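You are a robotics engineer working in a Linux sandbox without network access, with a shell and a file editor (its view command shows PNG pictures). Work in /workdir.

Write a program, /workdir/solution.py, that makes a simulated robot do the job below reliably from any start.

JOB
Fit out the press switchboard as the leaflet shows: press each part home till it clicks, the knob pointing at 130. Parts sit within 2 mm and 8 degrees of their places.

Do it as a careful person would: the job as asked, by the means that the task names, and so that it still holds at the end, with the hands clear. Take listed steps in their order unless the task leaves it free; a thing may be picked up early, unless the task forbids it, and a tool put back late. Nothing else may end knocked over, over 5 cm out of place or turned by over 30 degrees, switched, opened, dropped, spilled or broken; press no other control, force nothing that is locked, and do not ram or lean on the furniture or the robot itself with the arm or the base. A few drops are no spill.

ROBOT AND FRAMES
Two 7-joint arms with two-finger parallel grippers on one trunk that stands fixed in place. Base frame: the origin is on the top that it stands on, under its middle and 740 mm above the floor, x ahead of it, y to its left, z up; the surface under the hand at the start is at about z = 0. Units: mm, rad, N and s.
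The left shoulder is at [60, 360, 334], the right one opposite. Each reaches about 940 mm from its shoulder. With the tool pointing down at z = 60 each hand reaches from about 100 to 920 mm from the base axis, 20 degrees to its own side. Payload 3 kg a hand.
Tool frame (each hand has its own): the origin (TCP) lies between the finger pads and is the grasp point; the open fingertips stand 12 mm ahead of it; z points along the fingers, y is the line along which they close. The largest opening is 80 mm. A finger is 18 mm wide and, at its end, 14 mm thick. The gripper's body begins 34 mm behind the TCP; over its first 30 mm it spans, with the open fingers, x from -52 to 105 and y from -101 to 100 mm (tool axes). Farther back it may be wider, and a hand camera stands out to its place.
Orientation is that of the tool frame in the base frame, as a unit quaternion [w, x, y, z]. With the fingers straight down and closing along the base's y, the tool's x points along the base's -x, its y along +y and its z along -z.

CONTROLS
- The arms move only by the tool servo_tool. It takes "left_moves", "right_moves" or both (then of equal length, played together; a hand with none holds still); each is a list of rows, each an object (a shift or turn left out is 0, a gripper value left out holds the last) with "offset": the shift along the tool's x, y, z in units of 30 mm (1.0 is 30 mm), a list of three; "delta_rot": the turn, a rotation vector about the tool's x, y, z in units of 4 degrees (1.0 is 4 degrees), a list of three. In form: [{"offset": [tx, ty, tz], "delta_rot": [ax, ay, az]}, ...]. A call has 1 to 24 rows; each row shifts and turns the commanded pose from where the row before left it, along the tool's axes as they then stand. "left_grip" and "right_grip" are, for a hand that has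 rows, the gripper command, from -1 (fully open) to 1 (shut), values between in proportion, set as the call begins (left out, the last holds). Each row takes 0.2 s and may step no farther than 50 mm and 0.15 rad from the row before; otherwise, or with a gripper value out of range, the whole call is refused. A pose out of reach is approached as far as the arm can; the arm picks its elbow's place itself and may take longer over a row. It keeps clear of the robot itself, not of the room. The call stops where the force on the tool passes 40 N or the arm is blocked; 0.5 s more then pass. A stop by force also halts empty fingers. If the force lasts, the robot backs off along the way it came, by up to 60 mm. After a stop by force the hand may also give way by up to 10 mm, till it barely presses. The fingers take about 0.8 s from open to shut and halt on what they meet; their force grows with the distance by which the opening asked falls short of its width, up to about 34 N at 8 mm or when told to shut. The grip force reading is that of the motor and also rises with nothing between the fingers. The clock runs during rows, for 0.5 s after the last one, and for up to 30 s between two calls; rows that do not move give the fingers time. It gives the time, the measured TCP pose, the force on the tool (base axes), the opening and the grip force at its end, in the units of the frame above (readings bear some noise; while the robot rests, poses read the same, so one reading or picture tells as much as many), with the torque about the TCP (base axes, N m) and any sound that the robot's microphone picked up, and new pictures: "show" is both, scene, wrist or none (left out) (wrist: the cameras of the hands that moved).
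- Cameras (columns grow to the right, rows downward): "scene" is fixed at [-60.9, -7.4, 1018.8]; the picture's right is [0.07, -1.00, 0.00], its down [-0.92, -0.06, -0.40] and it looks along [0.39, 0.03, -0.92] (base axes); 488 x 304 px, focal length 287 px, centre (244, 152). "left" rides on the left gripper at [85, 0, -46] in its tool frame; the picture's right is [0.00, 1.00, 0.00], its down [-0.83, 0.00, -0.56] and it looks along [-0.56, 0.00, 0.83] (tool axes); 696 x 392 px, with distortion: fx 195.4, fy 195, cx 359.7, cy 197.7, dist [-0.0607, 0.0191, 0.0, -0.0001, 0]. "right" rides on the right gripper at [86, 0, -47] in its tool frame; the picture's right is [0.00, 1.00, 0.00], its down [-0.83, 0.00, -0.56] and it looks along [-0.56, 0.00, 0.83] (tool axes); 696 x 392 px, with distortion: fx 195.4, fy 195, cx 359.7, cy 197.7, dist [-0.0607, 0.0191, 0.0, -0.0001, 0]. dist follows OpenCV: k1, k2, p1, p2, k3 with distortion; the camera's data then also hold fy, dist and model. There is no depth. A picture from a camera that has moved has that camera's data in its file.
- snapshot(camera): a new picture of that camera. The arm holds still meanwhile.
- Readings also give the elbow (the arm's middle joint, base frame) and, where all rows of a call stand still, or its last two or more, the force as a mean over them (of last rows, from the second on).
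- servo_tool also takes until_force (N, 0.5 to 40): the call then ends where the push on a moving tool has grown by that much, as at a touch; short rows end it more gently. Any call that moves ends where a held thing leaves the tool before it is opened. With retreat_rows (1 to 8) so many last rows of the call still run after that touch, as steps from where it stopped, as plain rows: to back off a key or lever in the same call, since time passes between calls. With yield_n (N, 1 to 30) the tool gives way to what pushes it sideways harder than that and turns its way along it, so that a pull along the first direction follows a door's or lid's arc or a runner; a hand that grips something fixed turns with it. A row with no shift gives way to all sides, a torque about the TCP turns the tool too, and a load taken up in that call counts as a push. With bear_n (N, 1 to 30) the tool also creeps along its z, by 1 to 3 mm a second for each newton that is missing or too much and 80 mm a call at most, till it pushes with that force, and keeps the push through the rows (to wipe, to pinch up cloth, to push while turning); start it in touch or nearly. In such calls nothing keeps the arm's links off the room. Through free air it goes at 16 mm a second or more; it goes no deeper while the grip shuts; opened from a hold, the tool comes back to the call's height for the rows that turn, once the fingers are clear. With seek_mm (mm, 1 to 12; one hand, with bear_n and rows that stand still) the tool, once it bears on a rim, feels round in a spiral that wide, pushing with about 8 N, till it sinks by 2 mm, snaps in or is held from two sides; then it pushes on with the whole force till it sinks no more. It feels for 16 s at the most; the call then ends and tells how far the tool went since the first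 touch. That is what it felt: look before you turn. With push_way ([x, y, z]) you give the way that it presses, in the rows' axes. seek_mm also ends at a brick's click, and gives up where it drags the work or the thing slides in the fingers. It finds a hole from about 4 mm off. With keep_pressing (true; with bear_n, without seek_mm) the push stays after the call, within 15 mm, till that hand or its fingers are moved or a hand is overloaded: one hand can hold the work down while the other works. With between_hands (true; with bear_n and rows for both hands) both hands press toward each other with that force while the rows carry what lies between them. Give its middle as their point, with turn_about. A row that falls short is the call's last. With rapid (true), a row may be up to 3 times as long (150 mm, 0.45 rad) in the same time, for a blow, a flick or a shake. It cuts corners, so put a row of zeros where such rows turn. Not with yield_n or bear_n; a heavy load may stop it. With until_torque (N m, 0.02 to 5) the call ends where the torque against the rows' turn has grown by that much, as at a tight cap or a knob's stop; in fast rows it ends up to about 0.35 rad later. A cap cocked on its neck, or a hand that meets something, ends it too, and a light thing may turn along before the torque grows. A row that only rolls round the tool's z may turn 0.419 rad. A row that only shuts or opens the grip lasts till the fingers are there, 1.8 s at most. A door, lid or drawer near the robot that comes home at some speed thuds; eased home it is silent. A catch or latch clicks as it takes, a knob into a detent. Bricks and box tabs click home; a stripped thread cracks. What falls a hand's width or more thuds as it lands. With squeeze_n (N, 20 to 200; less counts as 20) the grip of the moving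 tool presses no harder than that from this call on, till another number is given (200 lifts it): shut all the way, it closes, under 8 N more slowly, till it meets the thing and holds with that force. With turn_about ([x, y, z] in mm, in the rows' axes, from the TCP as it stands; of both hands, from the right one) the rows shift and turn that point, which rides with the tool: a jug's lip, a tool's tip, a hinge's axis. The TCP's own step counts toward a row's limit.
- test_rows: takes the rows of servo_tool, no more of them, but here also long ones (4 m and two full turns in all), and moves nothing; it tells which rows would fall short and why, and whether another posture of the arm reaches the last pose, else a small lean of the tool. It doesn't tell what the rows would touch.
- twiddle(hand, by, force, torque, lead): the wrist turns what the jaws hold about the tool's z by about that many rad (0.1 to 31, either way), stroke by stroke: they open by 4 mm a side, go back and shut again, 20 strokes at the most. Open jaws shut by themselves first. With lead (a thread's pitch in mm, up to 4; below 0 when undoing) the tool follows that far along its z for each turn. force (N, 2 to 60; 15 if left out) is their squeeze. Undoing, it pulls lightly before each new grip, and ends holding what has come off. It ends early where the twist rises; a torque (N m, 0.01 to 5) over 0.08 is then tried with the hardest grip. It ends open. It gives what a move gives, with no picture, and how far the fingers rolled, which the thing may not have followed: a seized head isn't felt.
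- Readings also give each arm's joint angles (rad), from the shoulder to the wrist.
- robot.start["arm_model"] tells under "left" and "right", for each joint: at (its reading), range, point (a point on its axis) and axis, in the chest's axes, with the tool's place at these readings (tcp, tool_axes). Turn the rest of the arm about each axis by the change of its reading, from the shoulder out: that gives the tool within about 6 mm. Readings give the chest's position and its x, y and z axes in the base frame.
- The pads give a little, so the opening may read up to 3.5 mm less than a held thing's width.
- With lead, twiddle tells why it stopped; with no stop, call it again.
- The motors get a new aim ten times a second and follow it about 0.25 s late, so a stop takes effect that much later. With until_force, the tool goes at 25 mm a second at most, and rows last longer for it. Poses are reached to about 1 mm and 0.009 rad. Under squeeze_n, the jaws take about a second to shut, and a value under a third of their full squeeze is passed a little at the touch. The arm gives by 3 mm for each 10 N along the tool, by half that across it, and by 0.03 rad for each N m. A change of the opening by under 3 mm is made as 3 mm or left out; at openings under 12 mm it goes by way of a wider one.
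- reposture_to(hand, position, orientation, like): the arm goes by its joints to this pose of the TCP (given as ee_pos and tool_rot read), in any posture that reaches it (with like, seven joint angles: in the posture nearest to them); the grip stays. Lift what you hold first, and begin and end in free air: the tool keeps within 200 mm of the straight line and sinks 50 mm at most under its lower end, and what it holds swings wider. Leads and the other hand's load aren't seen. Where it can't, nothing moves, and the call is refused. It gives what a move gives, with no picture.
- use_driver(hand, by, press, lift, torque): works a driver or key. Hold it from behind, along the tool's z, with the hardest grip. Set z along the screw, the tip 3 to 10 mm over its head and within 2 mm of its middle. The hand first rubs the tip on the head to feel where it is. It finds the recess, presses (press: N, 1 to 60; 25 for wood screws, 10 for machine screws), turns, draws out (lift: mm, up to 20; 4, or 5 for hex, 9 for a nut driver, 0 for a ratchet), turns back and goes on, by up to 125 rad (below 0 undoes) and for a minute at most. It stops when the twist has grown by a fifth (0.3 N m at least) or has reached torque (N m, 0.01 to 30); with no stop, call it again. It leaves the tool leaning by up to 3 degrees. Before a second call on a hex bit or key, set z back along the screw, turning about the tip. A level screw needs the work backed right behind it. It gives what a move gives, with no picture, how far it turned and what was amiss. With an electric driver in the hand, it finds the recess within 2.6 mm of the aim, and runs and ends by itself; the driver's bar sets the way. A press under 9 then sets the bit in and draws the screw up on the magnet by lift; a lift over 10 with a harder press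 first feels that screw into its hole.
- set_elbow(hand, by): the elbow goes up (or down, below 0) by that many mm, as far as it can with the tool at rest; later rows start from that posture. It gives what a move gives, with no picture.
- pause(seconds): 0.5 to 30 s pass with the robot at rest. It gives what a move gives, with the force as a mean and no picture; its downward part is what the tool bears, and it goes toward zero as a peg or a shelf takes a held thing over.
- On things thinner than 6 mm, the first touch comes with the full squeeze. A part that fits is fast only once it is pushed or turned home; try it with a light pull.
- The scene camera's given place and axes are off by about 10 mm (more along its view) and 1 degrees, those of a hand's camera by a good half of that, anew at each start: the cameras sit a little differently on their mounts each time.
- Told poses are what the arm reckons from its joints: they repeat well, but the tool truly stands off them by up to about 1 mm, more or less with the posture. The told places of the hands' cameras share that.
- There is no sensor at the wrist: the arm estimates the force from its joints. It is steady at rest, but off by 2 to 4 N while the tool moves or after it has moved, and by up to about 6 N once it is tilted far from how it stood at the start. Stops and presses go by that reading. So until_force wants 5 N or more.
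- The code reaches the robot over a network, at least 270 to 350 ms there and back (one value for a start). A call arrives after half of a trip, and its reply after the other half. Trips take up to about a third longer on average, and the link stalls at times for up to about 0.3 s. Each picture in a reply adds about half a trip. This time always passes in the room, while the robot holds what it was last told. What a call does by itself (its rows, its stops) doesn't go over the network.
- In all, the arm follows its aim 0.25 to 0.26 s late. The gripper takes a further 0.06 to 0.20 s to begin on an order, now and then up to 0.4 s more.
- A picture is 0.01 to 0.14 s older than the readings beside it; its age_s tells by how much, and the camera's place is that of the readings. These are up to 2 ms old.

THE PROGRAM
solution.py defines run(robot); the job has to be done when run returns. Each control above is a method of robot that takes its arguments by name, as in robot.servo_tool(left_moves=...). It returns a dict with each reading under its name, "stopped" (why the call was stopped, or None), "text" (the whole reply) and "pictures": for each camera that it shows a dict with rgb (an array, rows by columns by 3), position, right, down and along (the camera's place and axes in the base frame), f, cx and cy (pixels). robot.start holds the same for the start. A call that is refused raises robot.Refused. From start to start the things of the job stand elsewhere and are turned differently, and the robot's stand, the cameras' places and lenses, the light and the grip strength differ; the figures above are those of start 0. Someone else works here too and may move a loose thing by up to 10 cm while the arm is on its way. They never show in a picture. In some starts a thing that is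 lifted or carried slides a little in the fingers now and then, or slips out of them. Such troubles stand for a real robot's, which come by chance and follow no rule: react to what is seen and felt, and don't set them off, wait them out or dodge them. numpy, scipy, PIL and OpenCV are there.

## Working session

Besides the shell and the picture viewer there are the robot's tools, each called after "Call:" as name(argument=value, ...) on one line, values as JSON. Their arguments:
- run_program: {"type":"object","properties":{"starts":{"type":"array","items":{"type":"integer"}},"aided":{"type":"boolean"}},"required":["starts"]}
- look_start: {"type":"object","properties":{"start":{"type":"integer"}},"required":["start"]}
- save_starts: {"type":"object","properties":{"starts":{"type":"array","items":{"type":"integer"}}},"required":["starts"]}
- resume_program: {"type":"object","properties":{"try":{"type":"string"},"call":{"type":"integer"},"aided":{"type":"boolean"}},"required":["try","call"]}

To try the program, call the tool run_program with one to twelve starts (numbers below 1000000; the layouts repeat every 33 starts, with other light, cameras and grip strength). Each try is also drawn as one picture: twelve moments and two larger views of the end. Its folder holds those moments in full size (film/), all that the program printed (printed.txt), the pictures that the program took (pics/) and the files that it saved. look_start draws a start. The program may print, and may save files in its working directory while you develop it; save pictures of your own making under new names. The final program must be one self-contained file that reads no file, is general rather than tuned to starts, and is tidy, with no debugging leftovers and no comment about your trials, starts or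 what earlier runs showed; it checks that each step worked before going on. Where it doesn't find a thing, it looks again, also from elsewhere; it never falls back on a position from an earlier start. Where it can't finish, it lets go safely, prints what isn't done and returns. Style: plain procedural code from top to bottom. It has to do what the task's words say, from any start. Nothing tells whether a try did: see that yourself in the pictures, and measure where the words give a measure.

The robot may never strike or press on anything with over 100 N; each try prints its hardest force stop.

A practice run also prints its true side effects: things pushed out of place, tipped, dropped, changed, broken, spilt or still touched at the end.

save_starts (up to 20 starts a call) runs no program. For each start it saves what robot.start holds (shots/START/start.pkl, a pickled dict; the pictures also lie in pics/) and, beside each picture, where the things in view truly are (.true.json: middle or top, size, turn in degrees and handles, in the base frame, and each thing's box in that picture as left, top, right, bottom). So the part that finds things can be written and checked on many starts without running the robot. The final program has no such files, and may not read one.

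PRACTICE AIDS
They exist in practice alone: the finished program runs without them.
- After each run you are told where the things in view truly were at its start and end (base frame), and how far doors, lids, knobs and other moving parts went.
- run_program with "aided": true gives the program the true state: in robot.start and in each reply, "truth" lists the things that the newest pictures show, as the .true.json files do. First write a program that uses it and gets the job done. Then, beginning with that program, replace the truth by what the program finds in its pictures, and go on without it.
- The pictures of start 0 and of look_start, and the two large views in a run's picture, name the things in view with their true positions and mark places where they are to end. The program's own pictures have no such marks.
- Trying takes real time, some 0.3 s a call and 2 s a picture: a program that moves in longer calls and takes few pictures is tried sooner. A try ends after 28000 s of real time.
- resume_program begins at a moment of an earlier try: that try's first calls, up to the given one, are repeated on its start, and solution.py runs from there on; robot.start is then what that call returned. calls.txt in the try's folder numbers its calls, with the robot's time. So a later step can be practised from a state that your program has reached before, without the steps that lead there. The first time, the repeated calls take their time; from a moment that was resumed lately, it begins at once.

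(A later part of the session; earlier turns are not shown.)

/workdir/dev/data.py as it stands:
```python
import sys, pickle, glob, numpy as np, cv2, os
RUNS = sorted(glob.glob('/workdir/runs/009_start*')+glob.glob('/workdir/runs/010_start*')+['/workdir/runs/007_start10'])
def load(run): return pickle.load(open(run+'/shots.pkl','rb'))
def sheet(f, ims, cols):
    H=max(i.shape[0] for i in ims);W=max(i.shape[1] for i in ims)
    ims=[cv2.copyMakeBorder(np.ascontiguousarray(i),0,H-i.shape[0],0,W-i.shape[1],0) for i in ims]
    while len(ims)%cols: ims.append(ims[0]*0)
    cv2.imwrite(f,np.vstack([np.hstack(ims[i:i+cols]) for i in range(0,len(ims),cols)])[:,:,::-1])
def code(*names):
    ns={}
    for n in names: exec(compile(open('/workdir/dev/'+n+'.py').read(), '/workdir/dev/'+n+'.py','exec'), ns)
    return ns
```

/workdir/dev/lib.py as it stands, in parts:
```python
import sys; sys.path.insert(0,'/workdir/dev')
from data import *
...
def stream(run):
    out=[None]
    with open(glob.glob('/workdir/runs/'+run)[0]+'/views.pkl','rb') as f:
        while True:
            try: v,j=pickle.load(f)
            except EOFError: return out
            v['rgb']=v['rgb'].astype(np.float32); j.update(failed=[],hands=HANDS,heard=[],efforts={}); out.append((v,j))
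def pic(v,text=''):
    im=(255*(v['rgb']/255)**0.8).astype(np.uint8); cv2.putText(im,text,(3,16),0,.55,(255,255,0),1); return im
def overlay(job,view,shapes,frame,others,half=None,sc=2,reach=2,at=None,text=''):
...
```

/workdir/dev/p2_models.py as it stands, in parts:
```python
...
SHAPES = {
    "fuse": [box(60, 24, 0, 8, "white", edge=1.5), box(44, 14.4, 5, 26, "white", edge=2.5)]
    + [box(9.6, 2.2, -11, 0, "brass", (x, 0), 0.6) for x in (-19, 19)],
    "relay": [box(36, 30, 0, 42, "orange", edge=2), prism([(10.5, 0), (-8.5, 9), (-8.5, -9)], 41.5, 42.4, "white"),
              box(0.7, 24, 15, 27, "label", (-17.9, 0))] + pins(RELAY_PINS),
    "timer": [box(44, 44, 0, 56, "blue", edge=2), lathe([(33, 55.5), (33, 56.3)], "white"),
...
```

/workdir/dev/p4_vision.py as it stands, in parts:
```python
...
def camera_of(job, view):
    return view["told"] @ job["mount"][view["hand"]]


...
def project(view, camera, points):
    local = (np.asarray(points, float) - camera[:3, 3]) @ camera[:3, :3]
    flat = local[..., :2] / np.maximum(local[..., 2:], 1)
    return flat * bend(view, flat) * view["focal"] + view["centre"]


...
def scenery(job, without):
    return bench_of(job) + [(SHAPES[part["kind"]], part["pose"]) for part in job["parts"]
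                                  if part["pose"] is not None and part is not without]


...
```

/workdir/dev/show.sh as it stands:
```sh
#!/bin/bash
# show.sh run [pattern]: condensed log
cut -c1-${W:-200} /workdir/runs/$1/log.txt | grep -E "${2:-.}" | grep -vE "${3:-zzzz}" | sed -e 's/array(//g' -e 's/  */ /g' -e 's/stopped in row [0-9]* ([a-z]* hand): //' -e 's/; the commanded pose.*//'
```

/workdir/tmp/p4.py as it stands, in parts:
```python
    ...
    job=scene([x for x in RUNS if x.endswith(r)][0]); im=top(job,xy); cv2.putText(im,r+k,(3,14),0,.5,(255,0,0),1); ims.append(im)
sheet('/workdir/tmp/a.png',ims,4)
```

```bash
cd /workdir && X="still|sightings|at lead|board|at pick|carry|gripped|measured|calibrated|refused"; for s in 0 3 4; do echo "== $s"; W=230 dev/show.sh 014_start$s . "$X|in hand" | tail -n 16; done; echo == 8; dev/show.sh 014_start8 . "sightings|carry" | grep -A14 "plans knob"; grep -h "measured knob" runs/014_start8/log.txt
```

```text
== 0
[476|50|v63] plans fuse ['right w60 cost 17.1 b48>c26 az60 lay [-216. 66. 13.] [-0. 1. 0.3] THEN none']
[510|50|v66] laid [0.2 0.7 0.9] [ 0. -0. 0.] None
[527|54|v69] plans fuse ['right w60 cost 17.4 c26>b48 az90 lay [ 40. -300. 38.] [ 0. -0. 1.] THEN none']
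[562|54|v72] laid [-0.2 0.1 0.1] [ 0. -0.2 0. ] None
[583|59|v75] plans fuse ['right w60 cost 17.1 b48>c26 az60 lay [-216. 66. 13.] [-0. 1. 0.3] THEN none']
[618|60|v78] laid [-0.3 0.2 1.1] [ 0.1 -0.1 -0.1] None
[636|63|v81] plans fuse ['right w60 cost 17.5 c22>b52 az-90 lay [ 40. -300. 38.] [ 0. -0. 1.] THEN none']
[673|64|v84] laid [-0.1 0.5 -0.1] [-0.2 0.1 -0.2] None
[691|69|v87] plans fuse ['right w60 cost 17.1 b48>c26 az60 lay [-216. 66. 13.] [-0. -1. 0.3] THEN none']
[725|70|v90] laid [0.3 0.3 1.1] [ 0. -0.1 -0.1] None
[742|73|v93] plans fuse ['right w60 cost 17.4 c26>b48 az90 lay [ 40. -300. 38.] [ 0. -0. 1.] THEN none']
[774|74|v96] laid [0. 0.8 0.5] [ 0.1 0.1 -0.1] None
[796|78|v99] plans fuse ['right w60 cost 17.1 b48>c26 az60 lay [-216. 66. 13.] [-0. 1. 0.3] THEN none']
[829|79|v102] laid [0.2 0.5 1.2] [-0.1 -0. -0.1] None
[846|83|v105] plans fuse ['right w60 cost 17.4 c26>b48 az90 lay [ 40. -300. 38.] [ 0. -0. 1.] THEN none']
[879|84|v108] laid [-0.1 0.5 0.5] [0.4 0.2 0.2] None
== 3
[216|27|v37] plans fuse ['left w60 cost 7.1 b10>b10 az90 lay [ 40. -347. 25.] [-0. -1. 0.3] THEN left w44 cost 4.8 b42>c64 az90', 'left w60 cost 7.9 b10>b10 az90 lay [ 40. -347. 25.] [-0. -1. 0.3] THEN left w44 cost 4.
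[274|28|v40] laid [-0.3 -0.9 1.6] [0.2 0. 0. ] the force on the tool changed by as much as was asked
[292|33|v43] plans fuse ['left w44 cost 4.9 b42>c64 az90', 'left w60 cost 8.0 b2>b2 az-0 lay [-227. -180. 13.] [-0. -1. 0.3] THEN left w44 cost 5.5 b42>c64 az90']
[340|36|v46] plans fuse ['left w60 cost 8.1 b6>b6 az150 lay [ 46. -344. 25.] [-0. -1. 0.3] THEN left w44 cost 4.9 b50>c56 az90']
[376|41|v50] plans fuse ['right w60 cost 7.3 c6>c6 az-30 lay [ 46. -344. 25.] [-0. -1. 0.3] THEN left w44 cost 4.9 b50>c56 az90']
[419|42|v53] laid [ 0.6 -0.1 0.9] [ 0.2 -0.1 0.1] the force on the tool changed by as much as was asked
[434|43|v56] plans fuse ['left w44 cost 5.0 b50>c56 az90']
[482|49|v59] plans relay ['left w53 cost 7.6 b16>b16 az-150 lay [ 12. -226. 27.] [-0. 1. -0.] THEN right w36 cost 2.2 b50>c40 az-90']
[524|50|v62] laid [0.4 0.1 0.6] [-0.2 0. -0.3] None
[542|52|v65] plans relay ['right w36 cost 2.4 b50>c40 az-90']
[585|56|v68] plans timer ['left w44 cost 1.7 b58>c32 az-90']
[636|59|v71] plans red lamp ['right w21 cost 4.5 c34>b60 az-152']
[726|63|v82] plans red lamp ['none']
== 4
[450|53|v61] plans fuse ['right w60 cost 20.9 c14>b60 az-60 lay [ -20. -340. 38.] [ 0. -0. 1.] THEN none', 'left w60 cost 17.5 b48>c26 az-60 lay [-216. -26. 13.] [-0. -1. 0.3] THEN none']
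[490|54|v64] laid [-0.4 0.3 0.4] [-0.1 0.2 0.1] None
[507|59|v67] plans fuse ['left w60 cost 20.5 c18>b56 az-30 lay [-280. 200. 26.] [ 0. -0. 1.] THEN none', 'left w60 cost 17.7 c22>b52 az-30 lay [-280. 200. 26.] [ 0. -0. 1.] THEN none']
[546|60|v70] laid [0.4 0.4 0.5] [0. 0.2 0.2] None
[573|66|v73] plans fuse ['right w60 cost 20.9 c14>b60 az-60 lay [ -20. -340. 38.] [ 0. -0. 1.] THEN none', 'left w60 cost 17.5 b48>c26 az-60 lay [-216. -26. 13.] [-0. -1. 0.3] THEN none']
[615|67|v76] laid [ 0.3 -1. 5.2] [1. 0.2 0.2] the force on the tool changed by as much as was asked
[631|73|v79] plans fuse ['left w60 cost 20.5 c18>b56 az-30 lay [-280. 200. 26.] [ 0. -0. 1.] THEN none', 'left w60 cost 17.7 c22>b52 az-30 lay [-280. 200. 26.] [ 0. -0. 1.] THEN none']
[666|74|v82] laid [0.1 0.1 0.4] [-0.3 0. 0. ] None
[693|80|v85] plans fuse ['right w60 cost 20.9 c14>b60 az-60 lay [ -20. -340. 38.] [ 0. -0. 1.] THEN none', 'left w60 cost 17.5 b48>c26 az-60 lay [-216. -26. 13.] [-0. -1. 0.3] THEN none']
[736|81|v88] laid [-0.5 -1. 5.4] [ 0.7 0.7 -0.4] the force on the tool changed by as much as was asked
[752|87|v91] plans fuse ['left w60 cost 20.5 c18>b56 az-30 lay [-280. 200. 26.] [ 0. -0. 1.] THEN none', 'left w60 cost 17.7 c22>b52 az-30 lay [-280. 200. 26.] [ 0. -0. 1.] THEN none']
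[792|88|v94] laid [0.2 0.2 0.4] [0.1 0. 0.4] None
[820|94|v97] plans fuse ['right w60 cost 20.9 c14>b60 az-60 lay [ -20. -340. 38.] [ 0. -0. 1.] THEN none', 'left w60 cost 17.5 b48>c26 az-60 lay [-216. -26. 13.] [-0. -1. 0.3] THEN none']
[862|95|v100] laid [-0.2 0.3 1.1] [0.2 0. 0.2] None
[878|101|v103] plans fuse ['left w60 cost 20.5 c18>b56 az-30 lay [-280. 200. 26.] [ 0. -0. 1.] THEN none', 'left w60 cost 17.7 c22>b52 az-30 lay [-280. 200. 26.] [ 0. -0. 1.] THEN none']
[917|102|v106] laid [0.3 0.3 0.7] [-0.1 0.1 0.2] None
== 8
[680|57|v73] plans knob ['right w32 cost 2.7 c8>c8 az129']
[689|57|v74] still knob 0.47 49 [-0.6 0.1 -0. ] [ 0. -0. 0.2]
[689|57|v74] still cover 0.65 152 [-0.4 0.1 -0.2] [-0.1 0.1 0.1]
[694|57|v74] at pick [-0.3 0. -0.4] [-0.1 0.1 0. ] None [0.4, 1.8, -0.7]
[697|57|v74] gripped 30.5 32.0 [-1.1, 2.6, -0.8]
[699|57|v75] in hand 0.51 narrow 49 wide 47 [-0.2 0.3 0.9] [ 0.2 -0.4 -0.1]
[704|58|v75] refused right [0.3, -0.61, -1.6, 2.7, -1.03, 0.86, -3.12] [1.37, -0.83, -0.5, 2.88, 2.06, -0.29, -1.2]
[709|58|v75] glide failed right the held thing left the tool
[709|58|v75] gave up knob 0.0 False [ 491.6 -273.7 318.6] ['snap', 'thud'] the held thing left the tool
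[727|59|v79] measured knob right 0.03 ([178.7, 98.3, 13.1]), [ 0.6, -0.7, -0.3]), [-143, -147])
[780|62|v87] measured knob right 0.26 ([148.3, 249.5, 18.2]), [ 0.4, 0.6, -0.7]), [-27, -62, -63, -67, -71, -75])
[786|63|v88] measured knob right 0.25 ([148.3, 249.5, 18.2]), [ 0.4, 0.6, -0.7]), [-43, -67, -83, -92, -93, -106, -118])
[840|66|v98] measured knob left 0.28 ([148.5, 250. , 18.2]), [ 0.4, 0.6, -0.7]), [-12, -54, -57, -58, -68, -68, -70])
[840|68|v98] plans knob ['left w32 cost 17.3 b26>c18 az-60 lay [ 15. 449. 16.] [ 0.5 0.9 -0. ] THEN none']
[849|68|v99] still knob 0.27 0 [ 0.1 -0.4 -0. ] [-0. -0. 0.1]
[855|68|v99] at pick [-0. 0.6 -0. ] [-0.1 0.1 -0.1] None [0.5, -1.2, 1.2]
[858|68|v99] gripped 30.8 32.0 [1.9, -1.3, 0.8]
[860|68|v100] in hand 0.47 narrow 64 wide 69 [-2.5 0.1 -0.6] [-0.1 0.6 0. ]
[870|69|v101] in hand 0.31 narrow -15 wide 10 [1. 0.5 4.1] [-1.9 12.1 -0.6]
[870|69|v101] replan left w32 cost 20.4 b26>c31 az61 lay [-105. 331. 28.] [ 0.5 0.9 -0. ] THEN none
[876|70|v102] in hand 0.38 narrow 4 wide 34 [-1.9 -0.2 -3.7] [ 0.9 -12.5 -0. ]
[880|70|v102] laid [0.4 0.1 0.7] [-0.2 -0.1 0.3] None
[907|71|v106] measured knob left 0.37 ([-99.5, 342.9, 27.6]), [ 0.4, 0.9, -0. ]), [56, 18, 18, 17, 8, 7])
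[907|78|v106] plans knob ['right w32 cost 4.5 b58>c32 az98 lay [-100. 340. 12.] [-0. -0. -1.] THEN right w32 cost 2.4 c8>c8 az120']
[928|78|v107] still knob 0.39 18 [-0.4 -0.4 -0. ] [ 0. -0. 0.1]
[934|78|v107] at pick [ 0.2 -0.6 0.3] [-0.2 -0.1 0.1] None [1.2, 3.8, 0.9]
[937|78|v107] gripped 30.2 32.0 [1.7, 3.0, -0.4]
[940|78|v108] in hand 0.39 narrow 26 wide 33 [ 0.5 0.1 -0.4] [ 0.1 -0.9 -0. ]
[940|78|v108] swing stopped right [ 0.7 0.4 0.5 2.1 -0.1 1.7 -0.3] [0.679, 0.387, 0.464, 2.105, -0.099, 1.646, -0.215] stopped (right hand): the held thing left the tool
[942|78|v108] gave up knob 0.0 False [218.5 -20.3 166.8] ['snap', 'thud', 'thud'] stopped (right hand): the held thing left the tool
[969|80|v112] measured knob right 0.43 ([-113.2, 328.8, 22.3]), [-0., 0., -1.]), [153, 67, 64, -63, -66, -66, -67, -78, -94])
[969|82|v112] plans knob ['right w32 cost 2.8 b8>b8 az20']
[979|82|v113] still knob 0.37 24 [0.5 0.1 0. ] [-0. -0. 0.1]
[984|82|v113] at pick [-0.1 0.3 0.3] [-0.1 0.2 -0.1] None [0.5, 3.1, 0.3]
[988|82|v113] gripped 30.5 32.0 [-0.6, 4.1, -0.8]
[990|83|v114] in hand 0.50 narrow 46 wide 48 [-0.7 0.3 0. ] [ 0.3 0.2 -0.1]
[990|83|v114] no path right [0.45, -0.09, 0.72, 2.82, 0.3, 0.52, 0.42] [-1.26, 0.21, 1.36, 2.76, 2.66, -0.52, -2.94]
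[990|84|v114] no path right [0.45, -0.09, 0.72, 2.82, 0.3, 0.52, 0.42] [-1.26, 0.21, 1.36, 2.76, 2.66, -0.52, -2.94]
[990|85|v114] no path right [0.45, -0.09, 0.72, 2.82, 0.3, 0.52, 0.42] [-1.26, 0.21, 1.36, 2.76, 2.66, -0.52, -2.94]
[990|85|v115] in hand 0.50 narrow 46 wide 48 [-0.1 0.2 0. ] [ 0.2 -0.2 -0.1]
[990|85|v115] replan right w32 cost 5.7 b8>b8 az17
[990|86|v115] no path right [0.45, -0.09, 0.72, 2.82, 0.3, 0.52, 0.42] [-1.2, 0.18, 1.28, 2.75, 2.72, -0.52, -3.02]
[990|86|v115] no path right [0.45, -0.09, 0.72, 2.82, 0.3, 0.52, 0.42] [-1.2, 0.18, 1.28, 2.75, 2.72, -0.52, -3.02]
[990|87|v115] no path right [0.45, -0.09, 0.72, 2.82, 0.3, 0.52, 0.42] [-1.2, 0.18, 1.28, 2.75, 2.72, -0.52, -3.02]
[990|87|v116] in hand 0.51 narrow 47 wide 49 [-0.1 0.1 0. ] [ 0.1 0.1 -0.1]
[990|92|v116] replan right w32 cost 2.5 b8>b8 az-44 lay [ -80. -440. 0.] [-0. -0. -1.] THEN right w32 cost 2.2 c8>c8 az120
--
[1041|96|v121] plans knob ['right w32 cost 2.3 c8>c8 az124']
[1049|96|v122] still knob 0.37 24 [-0.2 -0.5 -0.1] [-0. -0. 0.1]
[1055|96|v122] at pick [-0.7 -0.1 -0.2] [-0.1 0.1 -0.3] None [0.2, 4.1, 0.1]
[1057|96|v122] gripped 30.9 32.0 [-0.4, 2.8, 0.1]
[1059|96|v123] in hand 0.39 narrow 24 wide 24 [-0.2 0.3 0.6] [-0. 0.5 0.1]
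[1063|97|v123] refused right [-0.23, -0.25, -0.49, 2.88, 1.17, 0.24, 0.12] [1.3, -0.76, -0.4, 2.88, 2.11, -0.33, -0.76]
[1081|97|v124] in hand 0.48 narrow 42 wide 44 [0.1 0.2 0. ] [ 0.1 0.3 -0. ]
[1081|97|v124] board 0.47 [ 0.3 -0.1 0.3] [ 0. -0. -0.1]
[1085|97|v124] at lead [0.5 0.5 0.1] [-0. 0. 0.1] None
[1090|97|v124] pushed [ 1. -0.7 -0.4] [0.5 0.4 0.1] ['snap'] it sank and bears again, or is held from two sides
[1094|100|v124] plans cover ['right w59 cost 1.6 c0>b0 az-29']
[1105|100|v125] still cover 0.55 70 [-0.3 0. -0.1] [0. 0. 0.1]
[1111|100|v125] at pick [-0.1 -0.1 0.3] [ 0. 0.1 -0. ] None [-0.6, 4.1, 0.9]
[1113|100|v125] gripped 58.4 59.0 [-0.6, 4.0, 0.9]
[1115|100|v126] in hand 0.55 narrow 84 wide 87 [-0.4 0.2 0.8] [-0.1 -1. -0.1]
[187|16|v34] measured knob right 0.44 (array([-110.5, -324.3,   22.4]), array([ 0., -0., -1.]), [168, 62, 56, -51, -53, -62, -65, -66, -88])
[727|59|v79] measured knob right 0.03 (array([178.7,  98.3,  13.1]), array([ 0.6, -0.7, -0.3]), [-143, -147])
[780|62|v87] measured knob right 0.26 (array([148.3, 249.5,  18.2]), array([ 0.4,  0.6, -0.7]), [-27, -62, -63, -67, -71, -75])
[786|63|v88] measured knob right 0.25 (array([148.3, 249.5,  18.2]), array([ 0.4,  0.6, -0.7]), [-43, -67, -83, -92, -93, -106, -118])
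[840|66|v98] measured knob left 0.28 (array([148.5, 250. ,  18.2]), array([ 0.4,  0.6, -0.7]), [-12, -54, -57, -58, -68, -68, -70])
[907|71|v106] measured knob left 0.37 (array([-99.5, 342.9,  27.6]), array([ 0.4,  0.9, -0. ]), [56, 18, 18, 17, 8, 7])
[969|80|v112] measured knob right 0.43 (array([-113.2,  328.8,   22.3]), array([-0.,  0., -1.]), [153, 67, 64, -63, -66, -66, -67, -78, -94])
[1041|94|v121] measured knob right 0.45 (array([ -81.3, -439.5,   10.5]), array([-0., -0., -1.]), [174, 63, 62, 56, -49, -49, -73, -89])
```

```bash
cd /workdir && export OMP_NUM_THREADS=1 OPENBLAS_NUM_THREADS=1 && dev/show.sh 014_start3 . | tail -n 12 && cat > tmp/o.py <<'EOF'
import sys; sys.path.insert(0,'/workdir/dev')
from lib import *
def crop(j,v,at,half=45,sc=4,text=''):
    c=project(v,camera_of(j,v),at); im=cv2.getRectSubPix(pic(v),(2*half,2*half),(float(c[0]),float(c[1])))
    im=cv2.resize(im,None,fx=sc,fy=sc,interpolation=cv2.INTER_CUBIC); cv2.putText(im,text,(2,12),0,0.45,(255,255,0),1); return im
ims=[]
S=stream('014_start3')
for k in (80,81,82): ims.append(crop(S[k][1],S[k][0],[327,-182,23],text='3 lamp'))
S=stream('014_start8')
for k in (120,121): 
    j=S[122][1]; p=j['parts'][6]; ims.append(overlay(j,S[k][0],SHAPES['knob'],p['pose'],scenery(j,p),half=30,sc=6,text='v%d'%k))
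ims.append(overlay(j,S[122][0],SHAPES['knob'],p['pose'],scenery(j,p),half=30,sc=6,text='v122'))
for k in (123,124): v=S[k][0]; ims.append(crop(j,v,v['tool'][:3,3],half=60,sc=3,text='v%d'%k))
print(np.degrees(np.arctan2(p['pose'][1,0],p['pose'][0,0])))
sheet('tmp/a.png',ims,4)
EOF
python tmp/o.py
```

```text
[629|58|v71] at lead [-0.3 0.1 -0.3] [-0.1 0.3 0.1] None
[633|58|v71] pushed [-0.4 -0.2 0.6] [ 0.1 0. -0.6] ['snap'] it sank and bears again, or is held from two sides
[636|59|v71] plans red lamp ['right w21 cost 4.5 c34>b60 az-152']
[655|60|v72] still red lamp 0.48 32 [ 1. -0. -0.] [-0. 0. 0.2]
[655|60|v72] still green lamp 0.38 25 [0.7 0.4 0.1] [0. 0. 0.2]
[655|60|v72] still knob 0.26 2 [-0.9 -0.3 -0.1] [ 0. 0. -0.]
[661|60|v72] at pick [ 0.3 -0.2 -0. ] [-0. -0.2 0.1] None [-1.8, 1.6, -1.8]
[663|60|v72] gripped 0.0 21.4 [-1.9, 1.6, -1.7]
[687|61|v75] measured red lamp right 0.02 ([ -81.5, -366.2, 22.8]), [1. , 0.3, 0.1]), [-102])
[706|62|v79] sightings red lamp [[ -43.5, -260. ])]
[726|62|v82] measured red lamp left 0.54 ([ -38.9, -262.4, 22.9]), [1. , 0.2, 0.1]), [123])
[726|63|v82] plans red lamp ['none']
-58.90705423162719
```

View /workdir/tmp/a.png

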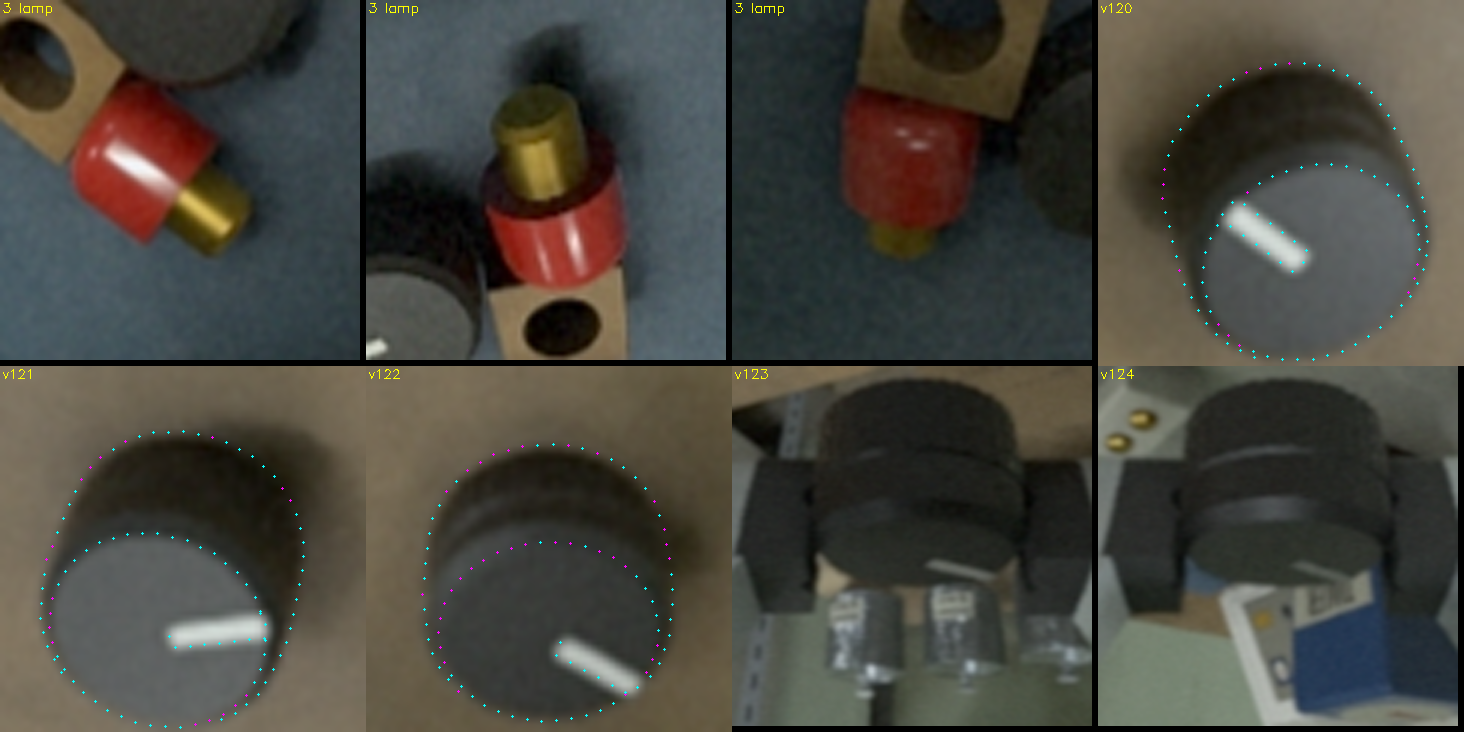

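```bash
cd /workdir; ls; ls dev; wc -l dev/p*.py
```

```text
__pycache__
dev
pics
runs
shots
solution.py
start0
tmp
base0.py
build.sh
collect.py
data.py
devtools.py
ed.py
exp_rep.py
g0.py
lib.py
mont.py
p1_geom.py
p2_models.py
p3_arm.py
p4_vision.py
p5_plan.py
p6_task.py
show.sh
vt.py
x0.py
  104 dev/p1_geom.py
  159 dev/p2_models.py
  348 dev/p3_arm.py
  418 dev/p4_vision.py
  213 dev/p5_plan.py
  393 dev/p6_task.py
 1635 total
```

```bash
cd /workdir/dev; cat p5_plan.py
```

```text
# ---------------------------------------------------------------- choosing grips

# Where a part can be taken: the axis along which the jaws close and two corners of what lies between them.
LAMP_GRIPS = [(1, (-4, -10.7, 0), (4, 10.7, 14)), (2, (-4.5, -4.5, -11), (4.5, 4.5, 18))]
GRIPS = {"fuse": [(0, (-22, -6.5, 8), (22, 6.5, 25)), (0, (-30, -11, 0), (30, 11, 8)), (1, (-20, -7.2, 8), (20, 7.2, 25)),
                  (1, (-28, -12, 0), (28, 12, 8)), (2, (-12, -6.5, 0), (12, 6.5, 26))],
         "relay": [(0, (-18, -13, 2), (18, 13, 40)), (1, (-16, -15, 2), (16, 15, 40))]
         + [(2, (x - 4, y - 4, -11), (x + 4, y + 4, 42)) for x, y in RELAY_PINS],
         "timer": [(0, (-22, -20, 2), (22, 20, 54)), (1, (-20, -22, 2), (20, 22, 54))]
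         + [(2, (x - 4, y - 4, -11), (x + 4, y + 4, 56)) for x, y in TIMER_PINS],
         "red lamp": LAMP_GRIPS, "green lamp": LAMP_GRIPS,
         "knob": [(1, (-4, -16, 0), (4, 16, 16)), (2, (-10, -10, 0), (10, 10, 20))],
         "cover": [(0, (-14.5, -29, 0), (14.5, 29, 22)), (1, (-14, -29.5, 0), (14, 29.5, 22))]}
# A grasp: the tool's pose in the part's frame and at the pick, the width held, the opening that clears the whole
# part, and a number shared by the grasps that differ by a shift alone.
GRASP = np.dtype([("tool", float, (4, 4)), ("pick", float, (4, 4)), ("width", float), ("spread", float),
                  ("cost", float), ("family", int)])
FLOOR = [block([-500, -500, -50], [500, 500, 0])]
LIFT, HOVER = 85.0, 45.0


@functools.cache
def grasp_table(kind):
    """All ways to hold a part; they cost less the more of the pads bears on it and the nearer to its middle."""
    cells, points, found = lattice(np.arange(-8.5, 9), [0], np.arange(-8.5, 9)), HULLS[kind]["points"], []
    for axis, low, high in GRIPS[kind]:
        middle, half, face = np.add(low, high) / 2, np.subtract(high, low) / 2, np.arange(3) != axis
        closing, across = np.eye(3)[axis], np.eye(3)[face]
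        centres = middle + lattice(*(np.linspace(-h - 3, h + 3, 11 + 2 * (h > 6)) for h in half[face])) @ across
        in_the_way = [shape["points"] for shape in SHAPES[kind]
                      if np.abs(shape["points"][:, axis] - middle[axis]).max() > half[axis] + 2]
        spread = min(80, 2 * np.abs(points[:, axis] - middle[axis]).max() + 11)
        for lean, roll in itertools.product(np.radians(np.arange(0, 360, 4)), (1, -1)):
            ahead = [np.sin(lean), -np.cos(lean)] @ across
            rot = np.column_stack([np.cross(roll * closing, ahead), roll * closing, ahead])
            spots = centres[:, None] + cells @ rot.T
            touch = np.all(np.abs(spots - middle) < half, axis=2)
            area = np.maximum(touch.sum(1), 1)
            off = (spots * touch[..., None]).sum(1) / area[:, None] - SHAPES[kind][0]["middle"]
            good = (area > 58) & ((centres - 3 * ahead) @ ahead - (points @ ahead).min() < 28)
            for solid_points in in_the_way:
                over = (spots > solid_points.min(0) - 1.5) & (spots < solid_points.max(0) + 1.5)
                good &= ~over[..., face].all(2).any(1)
            grasps = np.zeros(good.sum(), GRASP)
            grasps["tool"] = pose(rot=rot)
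            grasps["tool"][:, :3, 3] = centres[good] - 3 * ahead
            grasps["cost"] = (110 / area + np.abs(off) @ (face / [6, 6, 30]))[good] + (axis == 2)
            grasps["width"], grasps["spread"], grasps["family"] = 2 * half[axis], spread, len(found)
            found.append(grasps)
    return np.concatenate(found)


def tightness(tools, widths, spreads, blocks):
    """How little room the hand has at each of some tool poses; infinite where it might touch something."""
    costs = np.full(len(tools), np.inf)
    downward = (tools[:, 2, 2] < -0.15) & (np.abs(tools[:, 2, 1]) < 0.55)
    for width, spread in set(zip(widths[downward], spreads[downward])):
        which = np.nonzero(downward & (widths == width) & (spreads == spread))[0]
        shut, body = hand_points(width)
        fingers = np.vstack([shut, hand_points(spread)[0]])
        costs[which] = 0
        for points, least, enough, weight in ((fingers[::19], 1.3, 2, 0), (body[::13], 4, 5, 0), (fingers, 1.3, 4, 1), (body, 4, 14, 1)):
            if len(which):
                placed = points @ tools[which, :3, :3].transpose(0, 2, 1) + tools[which, None, :3, 3]
                room = clearance(placed, blocks, far=enough)
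                costs[which] += np.where(room > least, weight * ((enough - room) / (enough - least)) ** 2, np.inf)
                which = which[room > least]
    return costs


def cheapest(grasps, extra):
    """The grasps that remain possible once a cost is added to each, the cheapest first."""
    grasps = grasps[np.isfinite(extra)]
    grasps["cost"] += extra[np.isfinite(extra)]
    return grasps[np.argsort(grasps["cost"])]


def distinct(grasps):
    return grasps[np.sort(np.unique(grasps["family"], return_index=True)[1])]


def pickings(kind, at, blocks):
    """The grasps that can take a part where it lies. Round parts are taken from any side, and jaws that would
    have to close on a slant may also close on the level."""
    spins = [0.0]
    if kind in ROUND:
        spins = np.arctan2(-at[2, 1], -at[2, 0]) + np.arange(6 if abs(at[2, 2]) > 0.7 else 1) * np.pi / 6
    found, middle = [], middle_of(kind, at)
    for spin, axis in itertools.product(spins, range(3)):
        frame, table = at @ pose(rot=about(2, spin)), grasp_table(kind)
        closing = frame[:3, axis]
        slant = np.arcsin(np.clip(closing[2], -1, 1))
        for righted in ([] if abs(slant) > 0.6 else [0] if abs(slant) < 0.1 else [0, 1]):
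            stance = nudged(frame, np.append([0, 0, 0], righted * slant * unit(np.cross(UP, closing))), middle)
            grasps = table[(np.abs(table["tool"][:, axis, 1]) > 0.5) & (table["tool"][:, :3, 2] @ stance[2, :3] < -0.15)]
            grasps["pick"], grasps["tool"] = stance @ grasps["tool"], pose(rot=about(2, spin)) @ grasps["tool"]
            grasps["family"] += 10000 * len(found)
            grasps["cost"] += 2 * righted
            found.append(grasps)
    grasps = np.concatenate(found)
    return cheapest(grasps, tightness(grasps["pick"], grasps["width"], grasps["spread"], blocks))


def puttings(grasps, target, blocks, seated):
    """Those of some grasps that can also let go of the part at a target; upright ones cost less."""
    tools = target @ grasps["tool"]
    spreads = grasps["width"] + 8 if seated else grasps["spread"]
    return cheapest(grasps, tightness(tools, grasps["width"], spreads, blocks) + (1 + tools[:, 2, 2]) * (3 if seated else 1))


def effort(job, hand, tool, height, blocks):
    """How hard it is for an arm to come down on a tool pose from a height; harder where that has failed before."""
    key = hand, height, *(tool[:3] * [20, 20, 20, 0.1]).round().ravel()
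    if key not in job["efforts"]:
        failures = sum(arm == hand and np.all(np.less(gap(at, tool), (15, 0.3))) for arm, at in job["failed"])
        job["efforts"][key] = best_posture(hand, [shifted(tool, height * UP), tool], blocks)[1] / 2 + 4 * failures
    return job["efforts"][key]


def easiest_leg(job, legs, blocks, hands, worst=np.inf):
    """Of some (cost, grasp, pick, target), the one that an arm does most easily; None if there is none below worst."""
    best = None
    for (cost, grasp, pick, target), hand in itertools.product(sorted(legs, key=lambda leg: leg[0]), hands):
        for tool, height in ((pick, LIFT), (target @ grasp["tool"], HOVER)):
            if tool is not None and cost < worst:
                cost += effort(job, hand, tool, height, blocks)
        if cost < worst:
            worst, best = cost, {"hand": hand, "grasp": grasp, "pick": pick, "target": target, "cost": cost, "seated": False}
    return best


def seat_poses(job, kind, seat):
    count = {"fuse": 2, "cover": 2, "red lamp": 20, "green lamp": 20}.get(kind, 1)
    return [job["board"] @ pose(seat, about(2, 2 * np.pi * k / count)) for k in range(count)]


def seating_legs(job, kind, seat, grasps, blocks):
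    return [(grasp["cost"], grasp, grasp["pick"], target) for target in seat_poses(job, kind, seat)
            for grasp in distinct(puttings(grasps, target, blocks, True))]


def free_spots(job, kind, blocks):
    """Roomy places on the mat or the bench, well off the mat's edge, some within easy reach of each arm."""
    places = lattice(np.arange(-280, 101, 20), np.arange(-440, 461, 20), [0])
    beyond = (np.abs(places[:, :2]) - [140, 380]).max(1)
    places[:, 2] = MAT_TOP * (beyond < 0)
    places = carry(job["board"], places[np.abs(beyond) > HULLS[kind]["radius"] + 25 * (beyond > 0) + 5])
    standing = [(frame, half) for frame, half in blocks if frame[2, 3] + np.abs(frame[2, :3]) @ half > MAT_TOP + 5]
    room = clearance(places[:, None] + 10 * UP, standing, far=130)
    spots = []
    for hand in HANDS:
        distance = np.linalg.norm((places - SHOULDER[hand])[:, :2], axis=1)
        merit = np.where(room > HULLS[kind]["radius"] + 10, room - np.maximum(0, np.abs(distance - 440) - 120), -np.inf)
        for _ in range(6):
            best = merit.argmax()
            spots += [places[best]] * bool(merit[best] > -300 and not any((places[best] == spot).all() for spot in spots))
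            merit[np.linalg.norm(places - places[best], axis=1) < 90] = -np.inf
    return spots


def best_laying(job, part, seat, grasps, blocks, hands, worst):
    """The leg that lays the part down where it is best taken to its seat from, or else on another face or spot."""
    kind, down = part["kind"], -part["pose"][2, :3]
    moves = np.array([pose(spot, about(2, yaw)) for spot in free_spots(job, kind, blocks) for yaw in np.arange(12) * np.pi / 6])
    options = []
    for way in rest_ways(kind, down):
        flat = laid(kind, np.eye(3), way, np.zeros(3), 0.0)
        firsts = distinct(puttings(grasps, flat, FLOOR, False))
        firsts = firsts[np.isin(np.arange(len(firsts)), (0, 1, 2, 3, 6, 10, 16, 24, 36))]
        if not len(firsts):
            continue
        onward, seconds = seating_legs(job, kind, seat, pickings(kind, flat, FLOOR), blocks), []
        for hand in job["hands"]:
            legs = [(cost, grasp, None, target) for cost, grasp, _, target in onward]
            for _ in range(3):
                leg = easiest_leg(job, legs, blocks, [hand])
                seconds += [leg] * bool(leg)
                legs = [other_leg for other_leg in legs if leg and other_leg[1]["family"] != leg["grasp"]["family"]]
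        both = np.concatenate([firsts, np.array([leg["grasp"] for leg in seconds], GRASP)])
        extra = np.array([tightness(moves @ flat @ grasp["tool"], np.full(len(moves), grasp["width"]), np.full(len(moves), grasp["spread"]), blocks)
                          - tightness((flat @ grasp["tool"])[None], grasp["width"][None], grasp["spread"][None], FLOOR) for grasp in both]).T
        for at, costs in zip(moves @ flat, extra + both["cost"]):
            there = [(cost, grasp, grasp["pick"], at) for cost, grasp in zip(costs, firsts)]
            onward = [(cost, leg["grasp"], at @ leg["grasp"]["tool"], leg["target"]) for cost, leg in zip(costs[len(firsts):], seconds)]
            stuck = 16 + 4 * (way @ down > 0.9)
            options.append((costs[:len(firsts)].min() + costs[len(firsts):].min(initial=stuck), there, onward, stuck))
    best, weighed = None, 0
    for least, there, onward, stuck in sorted(options, key=lambda option: option[0]):
        weighed += best is not None
        if least >= worst or (weighed > 150 and best["onward"]):
            break
        second = easiest_leg(job, onward, blocks, job["hands"], worst - min(leg[0] for leg in there))
        rest = second["cost"] if second else stuck
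        first = easiest_leg(job, there, blocks, hands, worst - rest)
        if first:
            worst = first["cost"] + rest
            best = {**first, "cost": worst, "onward": second}
    return best


def plan_leg(job, part, seat, grasps=None, hands=None):
    """What to do next with a part, or with one that a hand holds in a given grasp: seat it, or lay it down anew."""
    blocks, hands, job["efforts"] = obstacles(job, part), hands or job["hands"], {}
    for give in (0, 20, 45):
        if grasps is None or not len(grasps):
            grasps = pickings(part["kind"], part["pose"], obstacles(job, part, give))
    direct = easiest_leg(job, seating_legs(job, part["kind"], seat, grasps, blocks), blocks, hands)
    if direct and direct["cost"] < 6:
        return {**direct, "seated": True}
    laying = best_laying(job, part, seat, grasps, blocks, hands, direct["cost"] if direct else np.inf)
    return laying or (direct and {**direct, "seated": True})
```

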